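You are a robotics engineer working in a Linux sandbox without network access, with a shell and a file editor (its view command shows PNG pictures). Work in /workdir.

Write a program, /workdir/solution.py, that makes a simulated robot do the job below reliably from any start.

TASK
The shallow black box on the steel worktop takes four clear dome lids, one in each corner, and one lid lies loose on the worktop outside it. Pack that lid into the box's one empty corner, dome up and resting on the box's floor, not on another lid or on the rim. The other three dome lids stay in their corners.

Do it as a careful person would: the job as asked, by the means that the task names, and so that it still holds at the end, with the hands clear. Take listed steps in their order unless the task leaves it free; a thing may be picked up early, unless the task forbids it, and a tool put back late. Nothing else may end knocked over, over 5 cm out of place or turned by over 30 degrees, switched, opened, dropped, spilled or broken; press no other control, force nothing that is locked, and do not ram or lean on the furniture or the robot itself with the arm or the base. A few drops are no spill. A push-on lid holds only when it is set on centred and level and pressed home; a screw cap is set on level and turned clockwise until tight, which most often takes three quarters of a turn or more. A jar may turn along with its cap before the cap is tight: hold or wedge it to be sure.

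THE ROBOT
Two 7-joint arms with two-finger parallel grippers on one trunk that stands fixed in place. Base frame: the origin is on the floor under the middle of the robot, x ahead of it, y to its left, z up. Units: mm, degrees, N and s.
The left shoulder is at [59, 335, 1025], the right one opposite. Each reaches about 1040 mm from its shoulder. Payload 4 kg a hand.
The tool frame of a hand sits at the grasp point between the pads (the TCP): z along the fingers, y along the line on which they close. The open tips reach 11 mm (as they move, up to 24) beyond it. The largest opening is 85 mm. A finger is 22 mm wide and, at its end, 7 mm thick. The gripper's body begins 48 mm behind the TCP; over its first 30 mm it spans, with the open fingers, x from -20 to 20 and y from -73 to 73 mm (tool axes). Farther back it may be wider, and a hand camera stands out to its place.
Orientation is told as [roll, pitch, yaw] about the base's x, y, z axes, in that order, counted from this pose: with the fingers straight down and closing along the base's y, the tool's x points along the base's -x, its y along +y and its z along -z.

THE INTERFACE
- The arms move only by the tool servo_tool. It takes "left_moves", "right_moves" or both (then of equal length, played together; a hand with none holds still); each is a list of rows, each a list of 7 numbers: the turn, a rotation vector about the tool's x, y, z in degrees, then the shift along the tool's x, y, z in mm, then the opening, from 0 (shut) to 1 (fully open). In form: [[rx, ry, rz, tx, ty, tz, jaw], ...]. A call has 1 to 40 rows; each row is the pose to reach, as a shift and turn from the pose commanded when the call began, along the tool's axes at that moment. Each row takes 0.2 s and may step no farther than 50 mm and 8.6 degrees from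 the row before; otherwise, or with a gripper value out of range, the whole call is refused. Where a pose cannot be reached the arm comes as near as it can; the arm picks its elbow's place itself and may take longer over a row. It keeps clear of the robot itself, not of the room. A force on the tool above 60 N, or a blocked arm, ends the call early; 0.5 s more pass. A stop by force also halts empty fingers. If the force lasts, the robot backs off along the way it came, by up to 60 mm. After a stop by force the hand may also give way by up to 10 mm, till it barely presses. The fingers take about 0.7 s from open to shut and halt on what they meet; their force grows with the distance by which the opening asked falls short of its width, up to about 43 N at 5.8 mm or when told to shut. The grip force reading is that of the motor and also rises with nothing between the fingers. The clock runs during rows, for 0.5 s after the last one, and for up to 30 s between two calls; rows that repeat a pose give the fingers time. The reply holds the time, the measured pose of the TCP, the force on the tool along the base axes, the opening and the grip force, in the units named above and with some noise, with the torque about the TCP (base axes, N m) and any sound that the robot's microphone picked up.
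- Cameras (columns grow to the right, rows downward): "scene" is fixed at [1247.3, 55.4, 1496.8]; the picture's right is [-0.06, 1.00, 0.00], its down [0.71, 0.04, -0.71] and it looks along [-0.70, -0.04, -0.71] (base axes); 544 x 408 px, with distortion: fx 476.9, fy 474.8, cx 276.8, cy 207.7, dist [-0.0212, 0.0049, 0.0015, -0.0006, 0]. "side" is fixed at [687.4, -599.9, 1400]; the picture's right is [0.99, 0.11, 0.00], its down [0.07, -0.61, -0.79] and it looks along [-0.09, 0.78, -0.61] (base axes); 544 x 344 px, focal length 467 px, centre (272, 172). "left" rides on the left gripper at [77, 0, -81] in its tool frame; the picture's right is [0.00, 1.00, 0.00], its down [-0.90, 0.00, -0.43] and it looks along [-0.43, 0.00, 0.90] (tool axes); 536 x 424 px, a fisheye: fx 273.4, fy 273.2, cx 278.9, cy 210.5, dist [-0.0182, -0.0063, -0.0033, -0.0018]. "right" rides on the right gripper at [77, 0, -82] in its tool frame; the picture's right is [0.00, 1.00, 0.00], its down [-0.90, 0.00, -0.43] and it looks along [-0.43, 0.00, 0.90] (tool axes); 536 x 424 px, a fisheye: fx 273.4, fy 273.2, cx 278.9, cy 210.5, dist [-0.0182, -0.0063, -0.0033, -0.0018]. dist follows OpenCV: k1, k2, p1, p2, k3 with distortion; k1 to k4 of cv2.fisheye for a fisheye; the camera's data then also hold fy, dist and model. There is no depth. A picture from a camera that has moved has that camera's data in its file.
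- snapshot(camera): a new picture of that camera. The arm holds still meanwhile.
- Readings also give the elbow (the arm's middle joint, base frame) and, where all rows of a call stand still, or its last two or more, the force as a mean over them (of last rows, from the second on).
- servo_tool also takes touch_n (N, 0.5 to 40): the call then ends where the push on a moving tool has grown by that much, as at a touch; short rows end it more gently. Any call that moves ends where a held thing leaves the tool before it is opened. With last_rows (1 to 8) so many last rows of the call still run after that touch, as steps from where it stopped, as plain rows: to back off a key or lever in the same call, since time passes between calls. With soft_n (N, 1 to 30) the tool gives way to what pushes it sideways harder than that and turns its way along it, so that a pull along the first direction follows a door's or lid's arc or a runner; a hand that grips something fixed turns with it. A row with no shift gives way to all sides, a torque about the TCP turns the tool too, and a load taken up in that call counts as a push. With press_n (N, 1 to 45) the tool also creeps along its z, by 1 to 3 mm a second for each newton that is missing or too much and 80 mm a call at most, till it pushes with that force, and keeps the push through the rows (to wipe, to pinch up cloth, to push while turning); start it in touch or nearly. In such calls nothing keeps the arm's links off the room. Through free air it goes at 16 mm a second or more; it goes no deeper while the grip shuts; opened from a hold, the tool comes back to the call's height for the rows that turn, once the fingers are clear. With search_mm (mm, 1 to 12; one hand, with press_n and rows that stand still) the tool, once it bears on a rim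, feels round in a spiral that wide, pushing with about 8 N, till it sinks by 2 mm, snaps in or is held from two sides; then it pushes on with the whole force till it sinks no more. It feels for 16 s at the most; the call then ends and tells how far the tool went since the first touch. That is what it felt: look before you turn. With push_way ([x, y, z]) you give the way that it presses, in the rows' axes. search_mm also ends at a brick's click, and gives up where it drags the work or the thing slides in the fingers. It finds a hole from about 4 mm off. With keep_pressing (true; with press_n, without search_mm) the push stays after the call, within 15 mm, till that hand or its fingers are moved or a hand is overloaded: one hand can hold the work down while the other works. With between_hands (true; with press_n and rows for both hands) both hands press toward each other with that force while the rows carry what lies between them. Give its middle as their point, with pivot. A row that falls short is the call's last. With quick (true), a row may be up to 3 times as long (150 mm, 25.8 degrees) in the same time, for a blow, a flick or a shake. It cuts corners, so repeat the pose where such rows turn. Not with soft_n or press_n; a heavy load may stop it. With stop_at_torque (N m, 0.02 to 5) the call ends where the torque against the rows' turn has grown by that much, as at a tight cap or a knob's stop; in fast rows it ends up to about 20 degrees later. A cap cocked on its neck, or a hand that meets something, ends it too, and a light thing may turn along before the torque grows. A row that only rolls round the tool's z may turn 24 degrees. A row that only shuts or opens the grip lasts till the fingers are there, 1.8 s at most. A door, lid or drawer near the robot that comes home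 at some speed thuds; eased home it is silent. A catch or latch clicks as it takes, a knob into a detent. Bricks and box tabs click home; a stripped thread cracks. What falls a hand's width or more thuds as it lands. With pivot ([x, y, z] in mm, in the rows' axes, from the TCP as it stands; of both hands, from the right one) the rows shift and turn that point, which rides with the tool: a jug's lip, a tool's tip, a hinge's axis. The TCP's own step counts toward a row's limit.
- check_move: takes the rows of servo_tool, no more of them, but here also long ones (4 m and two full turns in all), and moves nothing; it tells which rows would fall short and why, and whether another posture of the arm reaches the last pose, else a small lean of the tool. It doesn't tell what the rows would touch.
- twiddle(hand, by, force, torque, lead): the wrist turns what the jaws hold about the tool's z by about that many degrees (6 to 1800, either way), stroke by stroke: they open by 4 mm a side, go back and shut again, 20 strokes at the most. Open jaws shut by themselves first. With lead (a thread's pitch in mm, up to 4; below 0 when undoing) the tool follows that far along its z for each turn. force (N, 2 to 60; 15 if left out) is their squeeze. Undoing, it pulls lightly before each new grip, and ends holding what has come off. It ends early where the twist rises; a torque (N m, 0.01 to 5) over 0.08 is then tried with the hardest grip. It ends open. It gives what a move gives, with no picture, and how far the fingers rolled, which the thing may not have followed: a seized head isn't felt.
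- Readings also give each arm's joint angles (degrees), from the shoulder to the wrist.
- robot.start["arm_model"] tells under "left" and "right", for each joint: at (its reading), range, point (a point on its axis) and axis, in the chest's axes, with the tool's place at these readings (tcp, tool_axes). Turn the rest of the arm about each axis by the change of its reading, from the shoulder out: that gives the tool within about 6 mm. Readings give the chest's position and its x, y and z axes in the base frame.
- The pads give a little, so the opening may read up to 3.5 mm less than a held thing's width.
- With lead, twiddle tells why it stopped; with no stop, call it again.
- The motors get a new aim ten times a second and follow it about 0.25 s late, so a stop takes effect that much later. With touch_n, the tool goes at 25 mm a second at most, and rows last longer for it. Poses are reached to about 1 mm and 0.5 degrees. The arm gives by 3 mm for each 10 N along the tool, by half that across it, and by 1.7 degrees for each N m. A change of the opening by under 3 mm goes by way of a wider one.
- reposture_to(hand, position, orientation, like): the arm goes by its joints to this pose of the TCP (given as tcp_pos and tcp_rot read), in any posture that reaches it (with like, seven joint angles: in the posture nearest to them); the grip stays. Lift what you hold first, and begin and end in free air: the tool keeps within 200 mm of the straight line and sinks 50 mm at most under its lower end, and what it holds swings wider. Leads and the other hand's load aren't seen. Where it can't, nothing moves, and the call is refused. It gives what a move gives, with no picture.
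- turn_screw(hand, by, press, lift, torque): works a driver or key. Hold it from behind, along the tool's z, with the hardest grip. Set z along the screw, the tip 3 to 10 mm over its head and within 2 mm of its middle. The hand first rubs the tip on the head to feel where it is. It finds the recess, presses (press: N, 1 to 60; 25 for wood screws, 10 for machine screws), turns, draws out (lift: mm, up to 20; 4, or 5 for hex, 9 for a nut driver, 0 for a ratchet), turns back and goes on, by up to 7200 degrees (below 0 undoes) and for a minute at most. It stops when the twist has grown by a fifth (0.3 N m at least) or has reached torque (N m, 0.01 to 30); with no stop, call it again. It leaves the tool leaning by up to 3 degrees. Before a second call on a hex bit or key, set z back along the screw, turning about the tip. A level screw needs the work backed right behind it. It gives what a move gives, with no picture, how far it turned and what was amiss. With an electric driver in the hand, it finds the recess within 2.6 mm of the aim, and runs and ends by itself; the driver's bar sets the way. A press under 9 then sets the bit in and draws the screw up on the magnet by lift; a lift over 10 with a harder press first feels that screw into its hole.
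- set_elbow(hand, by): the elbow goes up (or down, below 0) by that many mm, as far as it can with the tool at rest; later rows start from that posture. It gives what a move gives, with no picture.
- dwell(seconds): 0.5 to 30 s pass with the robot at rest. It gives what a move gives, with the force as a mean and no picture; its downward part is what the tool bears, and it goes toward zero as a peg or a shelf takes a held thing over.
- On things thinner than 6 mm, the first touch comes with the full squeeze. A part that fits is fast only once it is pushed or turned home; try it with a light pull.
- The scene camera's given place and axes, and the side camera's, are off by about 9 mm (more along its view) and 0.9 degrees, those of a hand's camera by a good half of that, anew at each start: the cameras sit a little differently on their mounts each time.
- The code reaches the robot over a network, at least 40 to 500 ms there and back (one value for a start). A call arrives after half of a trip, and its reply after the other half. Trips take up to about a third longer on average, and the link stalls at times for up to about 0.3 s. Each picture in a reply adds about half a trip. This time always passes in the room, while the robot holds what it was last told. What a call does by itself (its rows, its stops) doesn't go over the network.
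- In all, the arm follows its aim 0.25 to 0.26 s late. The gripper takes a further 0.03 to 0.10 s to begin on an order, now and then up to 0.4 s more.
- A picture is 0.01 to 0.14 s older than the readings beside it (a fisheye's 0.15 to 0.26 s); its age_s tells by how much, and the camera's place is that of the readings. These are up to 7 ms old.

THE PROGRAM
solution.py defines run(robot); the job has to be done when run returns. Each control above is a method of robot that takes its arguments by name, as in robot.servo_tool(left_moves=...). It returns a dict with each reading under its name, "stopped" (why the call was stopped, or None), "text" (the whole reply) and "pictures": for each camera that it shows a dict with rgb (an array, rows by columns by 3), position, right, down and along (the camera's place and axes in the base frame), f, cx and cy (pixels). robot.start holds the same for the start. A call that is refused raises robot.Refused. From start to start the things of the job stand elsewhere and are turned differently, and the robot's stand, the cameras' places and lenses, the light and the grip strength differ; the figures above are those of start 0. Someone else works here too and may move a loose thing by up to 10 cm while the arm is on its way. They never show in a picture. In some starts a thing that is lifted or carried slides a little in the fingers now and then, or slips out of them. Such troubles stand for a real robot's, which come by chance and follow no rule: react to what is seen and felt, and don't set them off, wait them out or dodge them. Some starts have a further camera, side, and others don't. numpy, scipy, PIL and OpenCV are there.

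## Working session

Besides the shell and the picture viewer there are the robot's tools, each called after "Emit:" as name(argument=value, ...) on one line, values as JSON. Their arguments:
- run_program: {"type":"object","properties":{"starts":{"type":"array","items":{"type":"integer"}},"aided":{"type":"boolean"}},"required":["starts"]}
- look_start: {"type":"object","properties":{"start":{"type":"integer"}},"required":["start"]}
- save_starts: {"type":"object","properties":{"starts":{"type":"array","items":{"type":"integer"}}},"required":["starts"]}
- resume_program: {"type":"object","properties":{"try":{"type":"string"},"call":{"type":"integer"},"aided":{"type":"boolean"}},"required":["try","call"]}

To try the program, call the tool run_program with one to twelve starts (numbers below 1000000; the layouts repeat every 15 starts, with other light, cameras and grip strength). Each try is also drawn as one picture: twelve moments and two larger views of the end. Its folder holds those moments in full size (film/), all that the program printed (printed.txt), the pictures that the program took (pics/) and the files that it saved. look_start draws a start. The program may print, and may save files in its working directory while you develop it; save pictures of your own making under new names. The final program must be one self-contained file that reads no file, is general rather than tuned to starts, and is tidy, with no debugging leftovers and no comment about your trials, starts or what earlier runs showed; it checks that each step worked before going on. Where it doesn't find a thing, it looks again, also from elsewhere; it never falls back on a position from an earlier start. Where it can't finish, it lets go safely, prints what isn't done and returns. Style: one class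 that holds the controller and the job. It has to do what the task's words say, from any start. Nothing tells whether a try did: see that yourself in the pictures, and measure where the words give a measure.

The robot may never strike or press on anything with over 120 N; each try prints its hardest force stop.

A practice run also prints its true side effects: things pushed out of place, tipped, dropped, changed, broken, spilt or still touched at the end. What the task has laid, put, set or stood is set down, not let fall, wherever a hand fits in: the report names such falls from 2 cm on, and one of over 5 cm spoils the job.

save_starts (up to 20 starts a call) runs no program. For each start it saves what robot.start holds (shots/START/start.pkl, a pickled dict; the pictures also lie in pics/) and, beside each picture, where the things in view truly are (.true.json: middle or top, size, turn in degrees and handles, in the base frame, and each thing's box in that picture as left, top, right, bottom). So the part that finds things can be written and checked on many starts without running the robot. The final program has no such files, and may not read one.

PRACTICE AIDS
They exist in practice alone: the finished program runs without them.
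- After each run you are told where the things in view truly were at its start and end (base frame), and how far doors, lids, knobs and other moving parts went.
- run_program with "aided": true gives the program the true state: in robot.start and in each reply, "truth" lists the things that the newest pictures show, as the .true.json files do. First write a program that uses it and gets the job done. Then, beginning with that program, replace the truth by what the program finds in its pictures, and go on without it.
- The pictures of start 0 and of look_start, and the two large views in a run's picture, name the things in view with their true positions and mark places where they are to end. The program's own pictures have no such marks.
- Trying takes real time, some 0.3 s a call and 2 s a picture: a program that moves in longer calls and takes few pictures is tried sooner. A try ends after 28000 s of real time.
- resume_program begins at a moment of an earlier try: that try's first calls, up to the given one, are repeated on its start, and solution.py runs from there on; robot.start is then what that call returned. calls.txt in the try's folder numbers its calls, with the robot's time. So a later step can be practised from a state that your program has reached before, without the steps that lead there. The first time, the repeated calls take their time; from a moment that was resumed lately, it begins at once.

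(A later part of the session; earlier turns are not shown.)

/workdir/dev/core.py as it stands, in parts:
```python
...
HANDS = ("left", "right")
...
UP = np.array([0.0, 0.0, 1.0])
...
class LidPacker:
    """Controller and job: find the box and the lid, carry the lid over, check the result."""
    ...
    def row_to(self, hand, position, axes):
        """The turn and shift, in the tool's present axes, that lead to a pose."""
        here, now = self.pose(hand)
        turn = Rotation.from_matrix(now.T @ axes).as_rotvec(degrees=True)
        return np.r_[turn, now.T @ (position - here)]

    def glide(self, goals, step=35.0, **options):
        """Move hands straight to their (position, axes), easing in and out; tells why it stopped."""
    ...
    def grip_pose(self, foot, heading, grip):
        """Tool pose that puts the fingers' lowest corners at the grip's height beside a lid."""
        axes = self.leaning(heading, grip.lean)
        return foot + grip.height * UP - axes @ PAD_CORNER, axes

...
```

```bash
cd /workdir; sed -n 305,540p dev/core.py
```

```text
        """How far the points lie from these pixels of a view, along the normals."""
        return np.sum((self.project(view, points) - pixels) * normals, 1)

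    def find_edges(self, image, pixels, normals, reach):
        """Steepest dark-to-bright step within reach along each normal: its pixel and its size."""
        steps = np.arange(-reach - 3, reach + 3.01, 0.25)
        profile = self.sample(image, pixels[:, None] + steps[:, None] * normals[:, None])
        rise = np.nan_to_num(profile[:, 16:-8] - profile[:, 8:-16], nan=-1.0)
        best, rows = rise.argmax(1), np.arange(len(pixels))
        light = profile[rows[:, None], best[:, None] + np.arange(2, 23)] ** 1.5
        weight = np.nan_to_num(np.diff(light)).clip(0) + 1e-9
        offset = steps[12:-12][best] + weight @ np.linspace(-2.375, 2.375, 20) / weight.sum(1)
        size = np.where(np.isnan(light).any(1), 0.0, rise[rows, best])
        return pixels + offset[:, None] * normals, size

    def nominal_camera(self, hand):
        """The hand's camera as told, in the tool frame, with no mount correction yet."""
        tcp, axes = self.pose(hand)
        view = self.make_view(self.state["pictures"][hand])
        view.position, view.axes = (view.position - tcp) @ axes, view.axes @ axes
        view.mount = np.zeros(6)
        return view

    def calibrate(self, hand, grey):
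        """Fit the camera's mount to the outline of the open pads.

        The brightest value of each pixel so far shows the dark pads against the lightest ground.
        """
        camera = self.cameras[hand]
        camera.grey = np.maximum(camera.grey, grey)
        edges = (((6.7, 42.4, 9.6), (-4.0, 42.4, 9.6), (0, -1, 0), 7),
                 ((-9.75, 42.4, 4.5), (-9.75, 42.4, -22), (0, -1, 0), 8),
                 ((9.75, 44.0, 9.6), (9.75, 48.0, 9.6), (0, 0, 1), 4))
        points, outward, along = [], [], []
        for (first, last, normal, count), side in product(edges, (1, -1)):
            line = np.linspace(first, last, count) * [1, side, 1]
            points += list(line)
            outward += [np.multiply(normal, [1, side, 1])] * count
            along += [line[1] - line[0]] * count
        points, outward, along = np.array(points), np.array(outward), np.array(along)
        pixels, normals = self.image_normals(camera, points, outward, along)

        shifts = np.array(list(product(np.arange(-15, 15.1, 1.25), np.arange(-15, 15.1, 1.25),
                                       np.arange(-22, 22.1, 2.0))))
        pixels = self.project(camera, points - (shifts @ camera.axes)[:, None])
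        shade = np.log(camera.grey + 8)
        contrast = self.sample(shade, pixels + 2.5 * normals) - self.sample(shade, pixels - 2.5 * normals)
        mount = np.r_[shifts[np.nan_to_num(contrast).clip(-0.5, 1.0).mean(1).argmax()], 0, 0, 0]
        for reach in (4, 2, 1.5):
            pixels = self.project(self.remounted(camera, mount), points)
            found, size = self.find_edges(camera.grey, pixels, normals, reach)

            def misfit(trial):
                error = self.across(self.remounted(camera, trial), points, found, normals)
                return np.r_[error[size > 8] / 0.3, trial[:3] / 5.0, trial[3:] / 0.15]
            mount = least_squares(misfit, mount, loss="soft_l1").x
        camera.mount = mount

    def hidden_pixels(self, camera, opening):
        """Mask of the hand itself and of the dark border of the fisheye."""
        mask = np.ones(camera.grey.shape, np.uint8)
        cv2.circle(mask, np.round(camera.centre).astype(int).tolist(), int(camera.focal[0]), 0, -1)
        for spans, side in product(HAND_BLOCKS[:5], (1, -1)):
            block = np.array(list(product(*(np.linspace(*span, 4) for span in spans))))
            pixels = self.project(camera, (block + [0, opening / 2, 0]) * [1, side, 1])
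            cv2.fillConvexPoly(mask, cv2.convexHull(np.round(pixels).astype(np.int32)), 1)
        return cv2.dilate(mask, np.ones((5, 5), np.uint8)) > 0

    def look(self, hand):
        """Take a picture with a hand's camera, placed by the tool's pose and the fitted mount."""
        view = self.make_view(self.robot.snapshot(camera=hand)["pictures"][hand])
        if self.jaw[hand] == 1.0 and abs(self.opening(hand) - FULL_OPENING - 0.2) < 0.5:
            self.calibrate(hand, view.grey)
        camera = self.remounted(self.cameras[hand], self.cameras[hand].mount)
        tcp, axes = self.pose(hand)
        view.position, view.axes = tcp + axes @ camera.position, camera.axes @ axes.T
        view.grey = np.where(self.hidden_pixels(camera, self.opening(hand)), np.nan, view.grey)
        return self.developed(view)

    @staticmethod
    def developed(view):
        """Add the log brightness, the level of black, and the edges' doubled angles."""
        view.shade = np.log(view.grey + 8)
        view.black = np.nanpercentile(view.shade, 75) - 0.9
        down, right = np.nan_to_num(np.gradient(view.shade))
        slope = right + 1j * down
        view.grain = gaussian_filter((slope / (np.abs(slope) + 0.012)) ** 2, 1.2)
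        return view

    def look_at(self, spot, height, aside=0.0):
        """Hover over a spot on the worktop, leaning as little as the reach allows, and look."""
        hand = "left" if spot[1] > 0 else "right"
        heading = self.bearing(hand, spot)
        for back, lean in product((0.35, 0.7, 1.2), range(32, 58, 3)):
            axes = self.leaning(heading, lean)
            position = self.spin(heading) @ [-back * height, aside, height] + [*spot[:2], WORKTOP_Z]
            if self.spare_reach(hand, position, axes) > 5:
                break
        self.make_way_for(hand)
        self.rise(hand, TRAVEL)
        self.go({hand: (position, axes)}, within=15)
        return self.look(hand)

    # ------------------------------------------------------------------ seeing the box

    def box_outline(self, view, box):
        """Points of the box's outline in a view (box frame), their outward and edge directions."""
        eye = (view.position - [box[0], box[1], WORKTOP_Z]) @ self.spin(box[2])
        points, outward, along = [], [], []
        for axis, side in product((0, 1), (1, -1)):
            normal, tangent = np.eye(3)[axis] * side, np.eye(3)[1 - axis]
            height = 0.0 if side * eye[axis] > BOX_HALF[axis] else BOX_HEIGHT
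            for share in np.linspace(-0.92, 0.92, 24):
                points.append((normal + share * tangent) * [*BOX_HALF, 0] + height * UP)
                outward.append(normal)
                along.append(tangent)
        return np.array(points), np.array(outward), np.array(along)

    def fit_box(self, view, box, reaches=(14, 8, 4, 3)):
        """Fit the box to its outline; gives the pose and the share of the outline that agrees."""
        start = fit = np.r_[box, 0.0]        # the fourth value takes up the error in range
        for reach in reaches:
            points, outward, along = self.box_outline(view, fit[:3])
            turn = self.spin(fit[2]).T

            def placed(trial):
                return self.from_box(points + trial[3] * UP, trial[:3])
            pixels, normals = self.image_normals(view, placed(fit), outward @ turn, along @ turn)
            found, size = self.find_edges(view.grey, pixels, normals, reach)
            strong = size > 0.25 * self.sample(view.grey, found) + 3

            def error(trial):
                return self.across(view, placed(trial), found, normals)
            fit = least_squares(lambda trial: np.r_[error(trial)[strong] / 0.5, (trial - start) / [20, 20, 20, 1]],
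                                fit, loss="cauchy" if reach < 5 else "soft_l1",
                                bounds=([-np.inf] * 3 + [-6], [np.inf] * 3 + [6])).x
        shown = np.isfinite(self.sample(view.grey, pixels))
        agree = strong & (np.abs(error(fit)) < 1.5)
        if min(agree[:48].sum(), agree[48:].sum()) < 7:
            return fit[:3], 0.0
        return fit[:3], agree.sum() / shown.sum()

    def search_box(self, view, yaws):
        """The place and yaw where a dark rectangle on a lighter ground suits the view best."""
        cell = 5.0
        spans = np.add(WORK_AREA, [-170, 170])
        grid = self.level_grid(spans, WORKTOP_Z + 0.7 * BOX_HEIGHT, cell)
        shade = self.shade(view, grid)
        light = np.nan_to_num((shade - np.nanpercentile(shade, 70) + 0.9).clip(-0.35, 0.35))
        patch, guesses = self.level_grid([(-180, 180)] * 2, 0.0, cell), []
        for yaw in yaws:
            outside = (np.abs(patch @ self.spin(yaw))[..., :2] - BOX_HALF).max(-1)
            inner, outer = (outside > -25) & (outside < -3), (outside > 3) & (outside < 25)
            score = cv2.filter2D(light, -1, outer / outer.sum() - inner / inner.sum())
            guesses.append((score.max(), *grid.reshape(-1, 3)[score.argmax(), :2], yaw))
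        return max(guesses)[1:]

    def spot_box(self, view):
        """The box anywhere in a view: its pose, and the share of its outline that agrees."""
        x, y, yaw = self.search_box(view, range(0, 180, 6))
        fits = [self.fit_box(view, (x, y, yaw + turn)) for turn in (0, 90)]
        return max(fits, key=lambda fit: fit[1])

    def follow_box(self, view):
        """Bring the box, with the lids in it, up to date from a view that shows two of its walls."""
        guesses = self.box, self.search_box(view, self.box[2] + np.arange(-30, 31, 5))
        fits = [self.fit_box(view, guess) for guess in guesses]
        box, agreement = max(fits, key=lambda fit: fit[1])
        if agreement > 0.6:
            for corner, foot in self.packed.items():
                self.packed[corner] = self.from_box(self.to_box(foot), box)
            self.box = box

    # ------------------------------------------------------------------ seeing lids

    @staticmethod
    def dome_outline(view, centres, axes, count):
        """Unit vectors from the domes' centres to their outlines in a view."""
        to_eye = view.position - centres
        distance = np.linalg.norm(to_eye, axis=-1, keepdims=True)
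        to_eye = to_eye / distance
        first = np.cross(to_eye, [1.0, 0.0, 0.0])
        first /= np.linalg.norm(first, axis=-1, keepdims=True)
        second = np.cross(to_eye, first)
        angle = np.arange(count)[:, None] * 2 * np.pi / count
        near = (DOME_RADIUS / distance)[..., None]
        spokes = first[..., None, :] * np.cos(angle) + second[..., None, :] * np.sin(angle)
        spokes = spokes * np.sqrt(1 - near ** 2) + to_eye[..., None, :] * near
        spokes -= np.minimum(spokes @ axes[..., None], 0) * axes[..., None, :]
        return spokes / np.linalg.norm(spokes, axis=-1, keepdims=True)

    def dome_score(self, view, feet, axes=UP, count=32):
        """How well a clear dome on each foot explains the view, up to about 1.

        Edges run along its outline, which is darker than the steel or lighter than the black box.
        """
        if len(feet) > 4000:
            halves = (np.array_split(part, 2) for part in np.broadcast_arrays(feet, axes))
            return np.concatenate([self.dome_score(view, *half) for half in zip(*halves)])
        centres = feet + DOME_CENTRE * axes
        spokes = self.dome_outline(view, centres, axes, count)
        inside, band, outside = (self.shade(view, centres[:, None] + radius * spokes)
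                                 for radius in (30.0, 39.0, 47.5))
        dark_band = np.minimum(outside - band, 2 * (inside - band)) / 0.08
        dark_band[np.abs(outside - inside) > 0.45] = 0.0
        light_band = np.minimum((band - outside) / 0.4, (band - inside) / 0.08)
        banded = np.where(outside < view.black, light_band, dark_band).clip(-1, 1)
        pixels = self.project(view, centres[:, None] + (DOME_RADIUS - 0.5) * spokes)
        tangent = np.angle((np.roll(pixels, 1, 1) - np.roll(pixels, -1, 1)) @ [1, 1j])
        aligned = -np.real(self.sample(view.grain, pixels) * np.exp(-2j * tangent))
        fit = (banded + 3 * aligned) / 2.8
        return np.nansum(fit, 1) / np.maximum(np.isfinite(fit).sum(1), 0.7 * count)

    def dome_edges(self, view, foot, axis, reach):
        """The misfit between a dome and the edges near its outline, as a function of its foot."""
        centre = foot + DOME_CENTRE * axis
        spokes = self.dome_outline(view, centre, axis, 90)
        rim = centre + DOME_RADIUS * spokes
        along = np.roll(spokes, 1, 0) - np.roll(spokes, -1, 0)
        pixels, normals = self.image_normals(view, rim, spokes, along)
        normals[self.shade(view, centre + 47.5 * spokes) < view.black] *= -1
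        scale = view.focal[0] / np.linalg.norm(view.position - centre)
        found, size = self.find_edges(view.grey, pixels, normals, max(1.0, np.round(reach * scale)))
        weight = np.where(spokes @ axis > 0.05, 2.0, 0.6) * (size > 2.0)
        return lambda trial: weight * self.across(view, rim + trial - foot, found, normals)

    def fit_dome(self, views, start, axis=UP, height_slack=0.01):
        """Refine a lid's foot on the sharp outer edge of its dome."""
        foot = start
        for reach in (3.0, 2.0, 1.2):
            misfits = [self.dome_edges(view, foot, axis, reach) for view in views]
            misfits.append(lambda trial: (trial - start) / [10, 10, height_slack])
            foot = least_squares(lambda trial: np.concatenate([each(trial) for each in misfits]),
                                 foot, loss="soft_l1").x
        return foot
```

```bash
cd /workdir; sed -n 540,760p dev/core.py
```

```text
    def best_dome(self, view, feet, axis=UP):
        """The likeliest lid on or near any of these feet, and its score."""
        if abs(feet[0, 2] - WORKTOP_Z) < 1:
            feet = feet[self.beyond_box(feet) > LID_RADIUS - 12]
        if not len(feet):
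            return None, -np.inf
        best = self.fit_dome([view], feet[self.dome_score(view, feet, axis).argmax()], axis)
        return best, self.dome_score(view, best[None], axis)[0]

    def dome_near(self, view, foot, span, least, axis=UP):
        """The lid within span of a foot, at that height; None if none scores at least so much."""
        spans = np.add.outer(foot[:2], [-span, span])
        feet = self.level_grid(spans, foot[2], 2.0 if span < 30 else 3.0).reshape(-1, 3)
        best, score = self.best_dome(view, feet, axis)
        return best if score > least else None

    def resting_poses(self, place, span, cell=3.0):
        """Feet and axes of a lid at rest all round a place: flat, or leaning on the box or a lid."""
        margin = int(LID_RADIUS / cell) + 1
        spans = np.add.outer(place[:2], np.multiply([-1, 1], span + margin * cell))
        feet = self.level_grid(spans, WORKTOP_Z + TRAVEL, cell)
        ground, axes = self.ground(feet), np.zeros_like(feet)
        angles = np.radians(np.arange(0, 360, 4))
        skirt = (LID_RADIUS - 2) * np.c_[np.cos(angles), np.sin(angles), 0 * angles]
        for tilt, way in [(0, 0), *product(range(10, 46, 7), range(0, 360, 15))]:
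            turn = Rotation.from_rotvec(tilt * self.spin(self.box[2] + way)[:, 0], degrees=True)
            height = np.max([np.roll(ground, -np.round(point[:2] / cell).astype(int), (0, 1))
                             - point[2] for point in turn.apply(skirt)], axis=0)
            lower = height < feet[..., 2] - 0.3
            feet[lower, 2], axes[lower] = height[lower], turn.apply(UP)
        inner = (slice(margin, -margin),) * 2
        return feet[inner].reshape(-1, 3), axes[inner].reshape(-1, 3)

    # ------------------------------------------------------------------ looking for things

    def surveys(self):
        """Pairs of views of the worktop, each from new places."""
        for x, y, height in ((690, 230, 280), (740, 140, 200), (720, 420, 220), (640, 320, 330)):
            for hand in HANDS:
                self.rise(hand, TRAVEL)
            self.go({hand: (np.array([x, y * SIDE[hand], WORKTOP_Z + height]), self.leaning(0, 40))
                     for hand in HANDS}, within=15)
            self.views = [self.look(hand) for hand in HANDS]
            yield self.views

    def inspect_box(self):
        """Look at the box from above and note which corners hold a lid."""
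        if self.box is not None and self.view_box_from_above():
            return
        for views in self.surveys():
            box, agreement = max(map(self.spot_box, views), key=lambda fit: fit[1])
            if agreement > 0.45:
                self.box = box
                if self.view_box_from_above():
                    return
        raise Setback("the box with its three lids was not found")

    def view_box_from_above(self):
        for height, aside in ((220, 0), (200, 70), (260, -70)):
            view = self.look_at(self.box, height, aside)
            box, agreement = self.spot_box(view)
            if agreement > 0.6:
                self.box = box
                feet = [self.packed_lid(view, corner) for corner in range(4)]
                self.packed = {corner: foot for corner, foot in enumerate(feet) if foot is not None}
                if len(self.packed) >= 3:
                    return True
        return False

    def packed_lid(self, view, corner):
        """The foot of the lid that stands dome up on the floor of a corner, or None."""
        foot = self.dome_near(view, self.corner_place(corner), 33, least=0.55)
        if foot is None or self.beyond_box(foot) > 3.5 - LID_RADIUS:
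            return None
        return foot

    def find_loose_lid(self):
        """Find the lid: where it last was, on the open worktop, or else on the box."""
        if self.lid is not None and self.confirm_lid(self.lid):
            return
        if self.try_views(self.views) or any(map(self.try_views, self.surveys())):
            return
        if not self.confirm_lid(self.from_box([0, 0, 0])):
            raise Setback("the loose lid was not found")

    def try_views(self, views):
        """Take a closer look at the likeliest places for the lid in these views."""
        self.views = []
        feet = self.level_grid(WORK_AREA, WORKTOP_Z, 4.0).reshape(-1, 3)
        guesses = sorted((self.best_dome(view, feet) for view in views), key=lambda guess: -guess[1])
        return any(self.confirm_lid(foot) for foot, score in guesses if score > 0.4)

    def lid_in_views(self, views, place):
        """Foot and axis of the loose lid that all these views show near a place, or None and up."""
        feet, axes = self.resting_poses(place, 140)
        scores = sum(self.dome_score(view, feet, axes) for view in views)
        apart = self.from_lids(feet)
        for least in (30, 16):               # clear of the packed lids, or else half over one
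            best = np.where(apart > least, scores, -np.inf).argmax()
            axis, raised = axes[best], feet[best, 2] > WORKTOP_Z + BOX_SHEET
            foot = self.fit_dome(views, feet[best], axis, 4.0 if raised else 0.01)
            score = min(self.dome_score(view, foot[None], axis)[0] for view in views)
            if score > 0.5 and self.from_lids(foot) > 16:
                return foot, axis
        return None, UP

    def confirm_lid(self, place):
        """Look at a place from two sides; True if both views show the lid in the same pose."""
        views = [self.look_at(place, 170, aside) for aside in (-45, 45)]
        self.lid, self.lid_axis = self.lid_in_views(views, place)
        return self.lid is not None

    # ------------------------------------------------------------------ planning

    def free_place(self):
        """The foot in the empty corner that keeps a good gap to the walls and the other lids."""
        shifts = self.level_grid([(-12, 12)] * 2, 0.0, 0.5).reshape(-1, 3)
        feet = self.corner_place(self.corner) + shifts
        gap = np.minimum(-self.beyond_box(feet) - BOX_SHEET, self.from_lids(feet) - LID_RADIUS)
        return feet[np.argmax(gap.clip(max=LID_RADIUS + 9) - 0.05 * np.linalg.norm(shifts, axis=1))]

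    def grip_pose(self, foot, heading, grip):
        """Tool pose that puts the fingers' lowest corners at the grip's height beside a lid."""
        axes = self.leaning(heading, grip.lean)
        return foot + grip.height * UP - axes @ PAD_CORNER, axes

    def headings(self, grip, foot):
        """The headings from which the grip reaches a lid there and can rise with it."""
        own, headings = 5 * round(self.bearing(grip.hand, foot) / 5), []
        for heading in range(own - 55, own + 56, 5):
            tcp, axes = self.grip_pose(foot, heading, grip)
            if min(self.spare_reach(grip.hand, tcp + lift * UP, axes) for lift in (0, 60)) > 0:
                headings.append(heading)
        return headings

    def best_heading(self, grip, foot, enough, axis=UP):
        """The heading nearest to the arm's own with enough room for the open hand, and its room."""
        points = self.hand_points(FULL_OPENING - 2)
        pads = self.hand_points(FULL_OPENING - 2, HAND_BLOCKS[:1])
        own, options = self.bearing(grip.hand, foot), []
        for heading in self.headings(grip, foot):
            tcp, axes = self.grip_pose(foot, heading, grip)
            over_skirt = ((tcp + pads @ axes.T - foot) @ axis).min() + 4
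            options.append((heading, min(self.clearance(tcp + points @ axes.T), over_skirt)))
        return max(options, default=(None, -np.inf),
                   key=lambda option: min(option[1], enough) - 0.03 * abs(option[0] - own))

    def grip_worth(self, grip, foot, axis=UP):
        """How well a grip suits a lid there: roomy, low on the dome, upright and not yet failed."""
        heading, room = self.best_heading(grip, foot, 7, axis)
        if heading is None:
            return -np.inf
        failures = sum(failed.hand == grip.hand and abs(failed.lean - grip.lean) < 6
                       for failed in self.failed_grips)
        return (min(room, 7) - 0.12 * grip.lean - 0.25 * grip.height - 1.5 * failures
                - 0.03 * abs(heading - self.bearing(grip.hand, foot)))

    def grips_for(self, place):
        """Every grip that can set the lid down at a place, with its worth there."""
        for hand, lean, height in product(HANDS, LEANS, GRIP_HEIGHTS):
            grip = SimpleNamespace(hand=hand, lean=lean, height=height, spot=None)
            grip.worth = self.grip_worth(grip, place)
            if np.isfinite(grip.worth):
                yield grip

    def can_pick(self, grip):
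        return self.best_heading(grip, self.lid, 15, self.lid_axis)[1] > 2

    def relay_spot(self, grip):
        """The free place on the worktop, nearest to the lid, from where this grip can go on."""
        (x, y, _), (box_x, box_y, _) = self.lid, self.box
        spans = (min(x, box_x) - 20, x), (min(y, box_y) - 60, max(y, box_y) + 60)
        spots = self.level_grid(spans, WORKTOP_Z, 10.0).reshape(-1, 3)
        spots = spots[self.beyond_box(spots) > 95]
        for spot in spots[np.linalg.norm(spots - self.lid, axis=1).argsort()]:
            tcp, axes = self.grip_pose(spot, self.bearing(grip.hand, spot), grip)
            if self.spare_reach(grip.hand, tcp + 60 * UP, axes) > 10:
                return spot
        return None

    def plan_relay(self, spot):
        """The best grip that takes the lid to a spot on the worktop, or None."""
        if spot is None or np.linalg.norm(spot - self.lid) < 10:
            return None
        grips = filter(self.can_pick, self.grips_for(spot))
        grip = max(grips, key=lambda grip: grip.worth, default=None)
        if grip is not None:
            grip.spot = spot
        return grip

    def plan_grip(self):
        """Choose hand, lean and grip height: for the corner, or for a spot on the worktop first."""
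        leans_outside = self.lid[2] > WORKTOP_Z + 1 and self.beyond_box(self.lid) > 0
        plans = [] if leans_outside else self.grips_for(self.free_place())
        for plan in sorted(plans, key=lambda grip: -grip.worth - 2.5 * self.can_pick(grip)):
            grip = plan if self.can_pick(plan) else self.plan_relay(self.relay_spot(plan))
            if grip is not None:
                return grip
        grip = self.plan_relay(self.beside_box(self.lid))
        if grip is None:
            raise Setback("no hand reaches both the lid and a place for it")
        return grip

    def crossing_heading(self, gate):
        """The heading with one finger ahead of the lid and one behind it as it crosses the wall.

        A lid that slips there is then trapped between the fingers and the rim and cannot tumble.
        Gives the nearest one that the arm reaches, and how far off that is.
        """
        x, y, _ = self.nearest_wall(gate)[0]
        along = np.degrees(np.arctan2(y, x)) + 90
        options = [(abs((heading - along + 90) % 180 - 90), heading)
                   for heading in self.headings(self.grip, gate)]
        return min(options, default=(np.inf, None))[::-1]

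    def nearest_pass(self, way):
        """How near a way comes to the middle of any packed lid."""
        return min(self.from_lids(np.linspace(*leg, 20)).min() for leg in pairwise(way))

    def way_cost(self, way):
```

```bash
cd /workdir; sed -n 1,24p runs/024_start163/calls.txt | cut -c1-300; ls runs/024_start163 runs/024_start163/film
```

```text
1 3.5 s servo_tool
2 6.7 s servo_tool
3 6.8 s snapshot
4 7.3 s snapshot
5 11.4 s servo_tool
6 13.2 s servo_tool
7 13.3 s snapshot
8 20.2 s servo_tool
9 24.0 s servo_tool
10 24.1 s snapshot
11 26.1 s servo_tool
12 26.2 s snapshot
13 35.2 s servo_tool
14 41.0 s servo_tool
15 41.8 s servo_tool
16 42.6 s servo_tool
17 45.8 s servo_tool
18 45.9 s snapshot
19 49.6 s servo_tool
20 53.2 s servo_tool
21 53.3 s snapshot
22 55.5 s servo_tool
23 55.6 s snapshot
24 65.1 s servo_tool
runs/024_start163:
calls.txt
film
film.png
log.pkl
pics
printed.txt
solution.py
trace.txt

runs/024_start163/film:
00_0s.png
01_13s.png
02_35s.png
03_50s.png
04_71s.png
05_85s.png
06_108s.png
07_123s.png
08_152s.png
09_172s.png
10_209s.png
11_221s.png
```

```bash
cd /workdir; cat > dev/x_why.py <<'EOF'

# ---- diagnosis
def run(robot):
    import pickle
    np.set_printoptions(precision=1,suppress=True,linewidth=200)
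    st=robot.start
    print({k:v for k,v in st.items() if 'joint' in k or 'elbow' in k or 'tcp' in k})
    s=LidPacker.__new__(LidPacker); s.robot=robot; s.state=st; s.jaw=dict.fromkeys(HANDS,1.0); s.grip=None
    grip=SimpleNamespace(hand='left',lean=33,height=11)
    tcp,axes=s.grip_pose(np.array([814.9,-88.9,800]),-30,grip)
    goal=(tcp+64*UP,axes)
    print(goal)
    row=s.row_to('left',*goal)
    rows=[[*map(float,row*k/20),1.0] for k in range(1,21)]
    r=robot.check_move(left_moves=rows); print(r['text'][:1500]); print([k for k in r])
    s.glide({'left':goal},25.0); print(s.state['text'][:2500]); print(s.state['left_joint angles'])
    row=s.row_to('left',*goal)
    rows=[[*map(float,row*k/5),1.0] for k in range(1,6)]
    r=robot.check_move(left_moves=rows); print(r['text'][:1500])
EOF
cat dev/core.py dev/x_why.py > solution.py
python3 - <<'EOF'
import pickle
L=pickle.load(open('/workdir/runs/024_start163/log.pkl','rb'))
print(L[0]['arm_model']['left']['range'], L[0]['chest position'], L[0]['left_joint angles'], L[0]['right_joint angles'])
for l in L[1:6]: print(l['call'], l['left_joint angles'], l['left_elbow'])
EOF
```

```text
[[-175.0, 175.0], [-126.0, 126.0], [-175.0, 175.0], [2.0, 145.0], [-175.0, 175.0], [-117.0, 117.0], [-175.0, 175.0]] [-0.1, -0.1, 1024.9] [124.3, -30.9, 72.8, 92.0, 29.7, 97.0, 129.8] [-1.6, 20.7, -41.2, 83.2, 13.6, 81.2, 140.2]
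3 [156.1, -26.2, 128.9, 90.5, 50.4, 41.1, -47.0] [231.7, 387.2, 1404.4]
4 [156.1, -26.2, 128.9, 90.5, 50.4, 41.1, -47.0] [231.7, 387.2, 1404.4]
7 [154.0, -42.2, 127.7, 74.5, 48.2, 49.6, -29.4] [315.1, 437.6, 1340.8]
10 [86.0, -15.4, 85.1, 107.5, 19.6, 44.6, -7.2] [64.5, 436.0, 1430.6]
12 [85.9, -15.4, 85.0, 107.5, 19.6, 44.6, -7.2] [64.5, 436.0, 1430.6]
```

Emit:
resume_program(try="024_start163", call=13, aided=true)

```text
start 163: the program ran to its end; ended at 41 s after 3 calls; force stops 0; side effects: none; picture: runs/025_start163/film.png
truly, at the start (base frame, mm): dome lid middle [812.0, -91.0, 822.0], turned -71.0 degrees; lid caddy middle [830.0, 290.0, 818.0], turned -159.0 degrees
truly, at the end (base frame, mm): dome lid middle [812.0, -91.0, 822.0], turned -71.0 degrees; lid caddy middle [830.0, 290.0, 818.0], turned -159.0 degrees; dome lid middle [797.0, 223.0, 825.0], turned -159.0 degrees; dome lid middle [899.0, 264.0, 825.0], turned -159.0 degrees; dome lid middle [761.0, 316.0, 825.0], turned -159.0 degrees; coffee dripper middle [1099.0, 66.0, 946.0], turned -160.0 degrees; kettle switch middle [1057.0, -167.0, 838.0], turned to 0.0 degrees (shut 0.0, open 14.0); glass coffee server middle [1095.0, 58.0, 856.0], turned -140.0 degrees; kettle middle [1146.0, -210.0, 914.0], turned -130.0 degrees
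truly, parts that move: kettle switch turns from 0 (shut) to 14 (open) degrees: 0 at the start, 0 to 0 on the way, 0 at the end; kettle lid turns from 0 (shut) to 82 (open) degrees: -0 at the start, -0 to -0 on the way, -0 at the end; top bar cabinet drawer slides from 0 (shut) to 475 (open) mm: 0 at the start, 0 to 0 on the way, 0 at the end
{'left_tcp_pos': [519.6, 400.2, 1081.5], 'left_tcp_rot': [-0.2, 29.7, -180.0], 'left_joint angles': [86.4, -15.2, 85.4, 107.3, 19.9, 45.0, -7.8], 'left_elbow': [68.2, 435.9, 1430.9], 'right_tcp_pos': [517.7, -399.1, 1079.1], 'right_tcp_rot': [-0.3, 30.2, 179.7], 'right_joint angles': [70.7, 12.3, 99.3, 108.4, -33.5, 49.8, 42.3], 'right_elbow': [103.7, -243.9, 1431.7], "right joints allow a turn about the tool's z of": [250.0, -230.0]}
(array([817.7, -90.5, 890.2]), array([[ 0.7, -0.5,  0.5],
       [-0.4, -0.9, -0.3],
       [ 0.5, -0. , -0.8]]))
left hand would fall short: row 17, 18, 19, 20 (row 17: joint 1 at its end (1 is at the shoulder); short by 33.0 mm and 2.0 degrees; another posture of the arm reaches the last pose)
['stopped', 'text', 'left hand would fall short', 'truth', 'pictures']
time: 40.8
left_tcp_pos: [760.6, 7.7, 930.2]
left_tcp_rot: [0.4, 32.6, 156.4]
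left_ft_force: [0.2, 0.0, -1.0]
left_wrist_torque: [0.0, 0.0, 0.02]
left_opening: 85.4
left_finger_force: 0.2
left_joint angles: [175.3, -71.5, 94.5, 65.4, 91.5, 67.7, -40.2]
left_elbow: [456.7, 348.2, 1163.4]
left hand out of reach, approached as far as the arm can: row 25 (row 25: joint 1 at its end (1 is at the shoulder); short by 19.0 mm and 1.0 degrees)
right_tcp_pos: [517.9, -399.1, 1079.2]
right_tcp_rot: [-0.2, 30.2, 179.7]
right_ft_force: [0.4, 0.6, 0.0]
right_wrist_torque: [-0.02, 0.01, 0.02]
right_opening: 85.1
right_finger_force: 0.0
right_joint angles: [70.6, 12.4, 99.3, 108.4, -33.5, 49.8, 42.3]
right_elbow: [107.5, -240.5, 1433.7]
left joints allow a turn about the tool's z of: [210.0, -130.0]
chest position: [-0.1, -0.1, 1024.9]
chest axes: [[1.0, 0.0, 0.0], [0.0, 1.0, 0.0], [0.0, 0.0, 1.0]]
[175.3, -71.5, 94.5, 65.4, 91.5, 67.7, -40.2]
left hand would fall short: row 1, 2, 3, 4, 5 (row 1: joint 1 at its end (1 is at the shoulder); short by 23.0 mm and 1.0 degrees; another posture of the arm reaches the last pose)
```

```bash
cd /workdir; cat > dev/q13.py <<'EOF'
import pickle,glob,numpy as np,re
np.set_printoptions(precision=0,suppress=True,linewidth=220)
lim=np.array([175,126,175,145,175,117,175.])
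seen=set()
for d in sorted(glob.glob('runs/0[12]*_start*')):
    try: L=pickle.load(open(d+'/log.pkl','rb'))
    except Exception: continue
    k=d.split('start')[1]
    if k in seen or len(L)<4 or 'left_joint angles' not in L[0]: continue
    seen.add(k)
    out=[]
    for h in ('left','right'):
        J=np.array([l[h+'_joint angles'] for l in L if h+'_joint angles' in l])
        m=(lim-np.abs(J[1:])).min(0)
        out.append(f"{J[0]} margin {m.min():.0f}@j{m.argmin()+1}")
    print(k.rjust(4),*out)
EOF
python3 dev/q13.py; ls shots 2>/dev/null | wc -l
```

```text
  13 [-29.  22. -52.  87.  17.  80. 156.] margin 38@j4 [-12.  30. -47.  80.  22.  79. 144.] margin 37@j4
  14 [-12.  18. -51.  77.  14.  91. 143.] margin 37@j4 [ -40.   23.   10.   80.   -4.   77. -130.] margin 40@j4
   2 [  32.   29.   55.   84.  -24.   79. -156.] margin 40@j4 [ -24.   24.   24.   79.  -10.   80. -132.] margin 40@j4
   0 [-14.  29. -49.  81.  22.  80. 145.] margin 37@j4 [ -4.  18. -41.  82.  12.  84. 144.] margin 37@j4
   6 [-15.  28. -48.  82.  21.  79. 146.] margin 37@j4 [ -36.   24.    8.   81.   -3.   76. -135.] margin 40@j4
  11 [-18.  12. -27.  85.   5.  84. 172.] margin 37@j4 [ 10.  20. -29.  71.   9.  92. 143.] margin 37@j4
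  12 [  40.   25.   75.   83.  -24.   90. -147.] margin 50@j6 [  0.  32. -38.  73.  19.  81. 143.] margin 37@j4
  15 [ -1.  14. -32.  84.   8.  83. 149.] margin 37@j4 [ -3.  19. -41.  84.  13.  81. 142.] margin 37@j4
  17 [-22.  22. -48.  84.  17.  81. 154.] margin 28@j6 [ -28.    5.   13.   93.   -1.   82. -139.] margin 40@j4
  18 [-33.  10. -57.  90.   8.  85. 156.] margin 39@j4 [ 12.  24. -30.  81.  12.  78. 138.] margin 37@j4
  19 [ -5.  15. -37.  87.   9.  81. 148.] margin 37@j4 [-26.  32. -67.  80.  30.  86. 140.] margin 37@j4
   3 [-53.  44. -86.  86.  44.  90. 148.] margin 39@j4 [  -9.   24.   36.   69.  -14.   91. -137.] margin 40@j4
   4 [  1.  13. -28.  80.   6.  89. 151.] margin 36@j4 [-28.  18. -65.  87.  16.  86. 144.] margin 37@j4
   7 [-10.  22. -33.  84.  12.  77. 156.] margin 37@j4 [-38.  34. -81.  84.  34.  90. 139.] margin 37@j4
   8 [ 31.  13. -12.  77.   3.  91. 138.] margin 37@j4 [  31.   30.   60.   84.  -26.   81. -151.] margin 51@j6
   5 [-15.  28. -48.  81.  20.  80. 147.] margin 37@j4 [ -35.   24.    9.   80.   -4.   76. -136.] margin 40@j4
   1 [-12.  21. -35.  80.  12.  82. 157.] margin 37@j4 [ -43.    6.    3.   97.   -0.   77. -134.] margin 40@j4
   9 [ 12.  24. -30.  80.  12.  79. 138.] margin 37@j4 [  37.   28.   68.   82.  -26.   87. -149.] margin 40@j4
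  10 [-44.  30. -80.  86.  29.  89. 146.] margin 38@j4 [ -8.  31. -45.  77.  21.  81. 144.] margin 37@j4
 106 [-17.  25. -47.  79.  18.  84. 151.] margin 37@j4 [-23.  13. -52.  89.  10.  83. 150.] margin 37@j4
 107 [-14.  23. -41.  80.  15.  82. 153.] margin 38@j4 [ -28.    4.   13.   91.   -1.   85. -139.] margin 40@j4
 116 [-27.  24. -56.  83.  20.  84. 152.] margin 38@j4 [ 14.  21. -25.  78.   8.  83. 142.] margin 37@j4
 118 [-34.  22. -60.  80.  19.  89. 155.] margin 38@j4 [ -24.    5.   15.   92.   -1.   83. -142.] margin 40@j4
 119 [ -2.  12. -29.  83.   6.  87. 153.] margin 37@j4 [ -51.    5.   -4.   93.    0.   82. -133.] margin 40@j4
 121 [ -9.  20. -48.  84.  15.  83. 140.] margin 37@j4 [ -43.   24.    3.   81.   -1.   76. -134.] margin 40@j4
 122 [-34.  10. -58.  90.   8.  84. 155.] margin 38@j4 [-15.  18. -53.  80.  14.  89. 143.] margin 37@j4
 133 [-16.  23. -44.  79.  16.  84. 153.] margin 36@j6 [ -7.  19. -45.  86.  14.  81. 142.] margin 37@j4
 134 [-24.  33. -66.  81.  30.  85. 139.] margin 37@j4 [ -41.    5.    7.   96.   -1.   78. -132.] margin 40@j4
 136 [  4.  18. -31.  82.  10.  82. 144.] margin 36@j4 [ -30.   24.   22.   80.   -9.   79. -127.] margin 40@j4
 137 [  2.   9. -20.  85.   3.  87. 158.] margin 37@j4 [-12.  18. -49.  87.  14.  81. 143.] margin 36@j4
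 148 [-12.  10. -36.  90.   6.  82. 156.] margin 37@j4 [  0.  17. -36.  75.  10.  91. 145.] margin 37@j4
 149 [ 13.  19. -25.  73.   8.  90. 144.] margin 37@j4 [-42.  18. -77.  87.  17.  89. 145.] margin 38@j4
 163 [124. -31.  73.  92.  30.  97. 130.] margin 19@j1 [ -2.  21. -41.  83.  14.  81. 140.] margin 37@j4
20
```

```bash
cd /workdir; cat > dev/q14.py <<'EOF'
import pickle,glob,numpy as np,re
np.set_printoptions(precision=0,suppress=True,linewidth=220)
seen=set()
for d in sorted(glob.glob('runs/0[12]*_start*')):
    try: L=pickle.load(open(d+'/log.pkl','rb'))
    except Exception: continue
    k=d.split('start')[1]
    if k in seen or len(L)<4 or 'left_joint angles' not in L[0]: continue
    seen.add(k)
    out=[]
    for h,s in (('left',1),('right',-1)):
        R=[l for l in L[1:] if np.linalg.norm(np.array(l[h+'_tcp_pos'])-[520,400*s,1080])<20]
        out.append(f"survey {np.array(L[1][h+'_joint angles'])} rest {np.array(R[0][h+'_joint angles']) if R else None}")
    print(k.rjust(4),*out)
m=L[0]['arm_model']
for h in m: print(h,m[h])
EOF
python3 dev/q14.py
```

```text
  13 survey [ 58.  34.  74.  90. -51.  44.  28.] rest [ 70.  11.  97. 107. -31.  50.  40.] survey [ 60.  44.  90.  90. -67.  56.  38.] rest [ 63.  26. 106. 108. -51.  62.  58.]
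  14 survey [ 54.  30.  64.  90. -41.  39.  22.] rest [ 56.   1.  71. 108. -12.  44.  22.] survey [-24.  32. -60.  87.  60.  49. -54.] rest [-82.  25. -95. 105.  38.  50. -24.]
   2 survey [-28.  38. -73.  87.  71.  57. -59.] rest [ -77.   36. -104.  104.   53.   61.  -37.] survey [-25.  34. -64.  87.  64.  51. -56.] rest [-80.  29. -97. 105.  44.  53. -29.]
   0 survey [ 61.  42.  88.  91. -65.  54.  36.] rest [ 63.  24. 104. 108. -48.  61.  56.] survey [ 57.  34.  73.  90. -50.  44.  28.] rest [ 72.  10.  98. 108. -30.  48.  38.]
   6 survey [ 60.  42.  87.  91. -65.  54.  37.] rest [ 63.  25. 106. 108. -50.  61.  57.] survey [-26.  35. -67.  87.  66.  53. -57.] rest [-79.  32. -99. 104.  46.  56. -31.]
  11 survey [ 58.  35.  76.  90. -53.  46.  30.] rest [ 69.  13.  97. 108. -34.  50.  42.] survey [ 53.  29.  63.  90. -39.  38.  20.] rest [ 61.   1.  76. 108. -13.  44.  22.]
  12 survey [-16.  27. -45.  87.  48.  42. -47.] rest None survey [ 58.  35.  76.  91. -54.  46.  30.] rest [ 69.  14.  99. 108. -35.  51.  44.]
  15 survey [ 57.  34.  74.  90. -51.  44.  29.] rest [ 70.  11.  97. 108. -31.  49.  40.] survey [ 60.  39.  83.  91. -60.  50.  34.] rest [ 66.  19. 102. 108. -43.  55.  51.]
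  17 survey [ 59.  39.  82.  90. -59.  50.  33.] rest [ 65.  19. 102. 107. -42.  56.  50.] survey [-21.  29. -53.  87.  55.  45. -52.] rest [-82.  20. -89. 104.  28.  47. -15.]
  18 survey [ 25.  20.  17.  89.   2.  32. -12.] rest [ -5.   2.   8. 106. -10.  43.  18.] survey [ 59.  37.  79.  90. -55.  48.  31.] rest [ 68.  15. 100. 108. -38.  52.  46.]
  19 survey [ 59.  38.  81.  90. -57.  48.  32.] rest [ 69.  16. 102. 108. -39.  53.  48.] survey [ 55.  30.  66.  90. -42.  40.  22.] rest [ 67.   2.  84. 108. -15.  43.  25.]
   3 survey [ 43.  24.  44.  90. -22.  34.   7.] rest [ 25.   2.  40. 106. -12.  44.  21.] survey [-17.  27. -45.  87.  49.  42. -47.] rest [-82.  13. -80. 105.  14.  43.  -2.]
   4 survey [ 56.  32.  69.  90. -45.  42.  25.] rest [ 75.   2.  93. 108. -16.  44.  26.] survey [ 46.  25.  49.  90. -26.  35.  10.] rest [ 40.   1.  55. 108. -11.  43.  21.]
   7 survey [ 60.  41.  85.  90. -62.  52.  35.] rest [ 64.  22. 103. 108. -46.  59.  54.] survey [ 44.  24.  46.  90. -23.  34.   8.] rest [ 37.   1.  52. 107. -13.  43.  22.]
   8 survey [ 54.  30.  65.  90. -42.  39.  22.] rest [ 65.   2.  82. 108. -14.  44.  25.] survey [-26.  35. -67.  87.  66.  53. -57.] rest None
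   5 survey [ 60.  42.  87.  91. -65.  54.  36.] rest [ 64.  25. 106. 108. -50.  62.  57.] survey [-25.  34. -63.  87.  63.  51. -56.] rest [-81.  29. -97. 105.  44.  53. -29.]
   1 survey [ 59.  36.  78.  91. -54.  46.  30.] rest [ 69.  14.  99. 108. -35.  51.  44.] survey [-24.  32. -60.  87.  61.  49. -54.] rest [-81.  26. -94. 105.  38.  50. -25.]
   9 survey [ 59.  36.  78.  90. -55.  47.  31.] rest [ 68.  15. 100. 108. -37.  52.  46.] survey [-22.  30. -55.  87.  56.  46. -52.] rest [-83.  21. -90. 105.  31.  47. -18.]
  10 survey [ 44.  24.  45.  90. -22.  33.   8.] rest [ 26.   1.  41. 107. -12.  43.  22.] survey [ 60.  40.  85.  90. -62.  52.  35.] rest [ 66.  21. 103. 108. -45.  58.  52.]
 106 survey [ 58.  36.  78.  91. -55.  46.  31.] rest [ 68.  15.  99. 108. -37.  52.  45.] survey [ 51.  27.  57.  90. -32.  36.  15.] rest [ 49.   2.  66. 108. -15.  43.  25.]
 107 survey [ 59.  37.  80.  90. -57.  48.  32.] rest [ 67.  16. 100. 107. -39.  54.  48.] survey [-22.  29. -54.  87.  55.  46. -50.] rest [-82.  19. -88. 105.  28.  45. -15.]
 116 survey [ 57.  34.  73.  90. -50.  44.  27.] rest [ 70.   9.  95. 107. -27.  48.  37.] survey [ 57.  34.  73.  90. -50.  44.  28.] rest [ 70.  10.  96. 108. -30.  48.  39.]
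 118 survey [ 53.  29.  64.  90. -41.  39.  22.] rest [ 54.   1.  70. 107. -13.  44.  23.] survey [-22.  30. -55.  87.  56.  46. -52.] rest [-81.  22. -89. 104.  31.  48. -18.]
 119 survey [ 56.  33.  71.  90. -48.  43.  26.] rest [ 73.   7.  96. 108. -25.  46.  35.] survey [-22.  31. -56.  88.  58.  47. -53.] rest [-82.  22. -91. 104.  32.  48. -19.]
 121 survey [ 58.  34.  74.  91. -50.  44.  28.] rest [ 70.  10.  96. 108. -30.  47.  39.] survey [-27.  36. -68.  87.  66.  54. -57.] rest [ -79.   33. -100.  105.   49.   57.  -33.]
 122 survey [ 25.  20.  17.  90.   2.  31. -12.] rest [ -3.   2.  10. 107. -10.  42.  19.] survey [ 54.  30.  64.  90. -40.  39.  21.] rest [ 61.   3.  79. 108. -17.  44.  27.]
 133 survey [ 58.  35.  76.  90. -53.  46.  30.] rest [ 70.  12.  98. 108. -34.  50.  42.] survey [ 58.  35.  77.  91. -54.  45.  30.] rest [ 69.  14.  98. 108. -35.  51.  44.]
 134 survey [ 55.  31.  68.  90. -44.  41.  24.] rest [ 63.   1.  80. 108. -15.  44.  25.] survey [-22.  31. -56.  87.  57.  47. -52.] rest [-82.  22. -91. 105.  34.  48. -20.]
 136 survey [ 58.  34.  74.  90. -51.  44.  28.] rest [ 72.  10.  98. 108. -30.  48.  39.] survey [-25.  34. -63.  87.  63.  51. -56.] rest [-80.  29. -97. 105.  43.  53. -28.]
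 137 survey [ 56.  33.  71.  90. -48.  43.  26.] rest [ 71.   8.  95. 108. -26.  47.  36.] survey [ 56.  32.  69.  90. -46.  41.  25.] rest [ 69.   7.  91. 107. -23.  46.  33.]
 148 survey [ 54.  29.  64.  90. -41.  39.  22.] rest [ 57.   1.  72. 108. -13.  43.  22.] survey [ 55.  30.  66.  90. -43.  40.  23.] rest [ 71.   3.  89. 108. -17.  44.  27.]
 149 survey [ 53.  29.  62.  90. -39.  39.  20.] rest [ 54.   0.  69. 108. -11.  43.  21.] survey [34. 21. 30. 90. -8. 32. -4.] rest [ 18.   1.  32. 107. -12.  43.  21.]
 163 survey [156. -26. 129.  90.  50.  41. -47.] rest [ 86. -15.  85. 108.  20.  45.  -7.] survey [ 58.  36.  76.  90. -54.  46.  30.] rest [ 69.  13.  98. 108. -34.  51.  44.]
left {'at': [32.33, 29.16, 55.07, 83.86, -23.98, 79.39, -156.3], 'range': [[-175.0, 175.0], [-126.0, 126.0], [-175.0, 175.0], [2.0, 145.0], [-175.0, 175.0], [-117.0, 117.0], [-175.0, 175.0]], 'point': [[60.0, 330.0, -128.4], [62.9, 334.5, 0.0], [152.9, 285.1, 183.7], [241.4, 224.8, 364.9], [430.9, 301.6, 324.0], [526.3, 343.3, 304.5], [526.4, 343.1, 137.0]], 'axis': [[0.0, 0.0, -1.0], [0.5348, 0.845, 0.0], [0.4117, -0.2606, 0.8733], [-0.2987, 0.8667, 0.3995], [0.9, 0.395, -0.1841], [-0.4019, 0.9157, 0.0], [0.0001, 0.0001, -1.0]], 'slides': [False, False, False, False, False, False, False], 'tcp': [526.4, 343.1, -5.0], 'tool_axes': [[-1.0, 0.0001, -0.0001], [0.0001, 1.0, 0.0001], [0.0001, 0.0001, -1.0]]}
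right {'at': [-23.79, 23.75, 23.81, 78.55, -9.51, 79.67, -132.49], 'range': [[-175.0, 175.0], [-126.0, 126.0], [-175.0, 175.0], [2.0, 145.0], [-175.0, 175.0], [-117.0, 117.0], [-175.0, 175.0]], 'point': [[60.0, -330.0, -128.4], [57.8, -334.9, 0.0], [132.8, -374.9, 192.6], [214.8, -404.7, 384.1], [357.8, -551.5, 345.7], [428.4, -628.3, 326.7], [428.5, -628.1, 159.2]], 'axis': [[0.0, 0.0, 1.0], [0.4034, 0.915, 0.0], [-0.3685, 0.1625, -0.9153], [0.7072, 0.6881, -0.1626], [-0.6645, 0.7254, 0.1794], [0.7374, 0.6755, 0.0], [0.0, -0.0001, 1.0]], 'slides': [False, False, False, False, False, False, False], 'tcp': [428.5, -628.1, 17.2], 'tool_axes': [[-1.0, -0.0001, 0.0], [0.0, 1.0, 0.0001], [0.0, 0.0001, -1.0]]}
```

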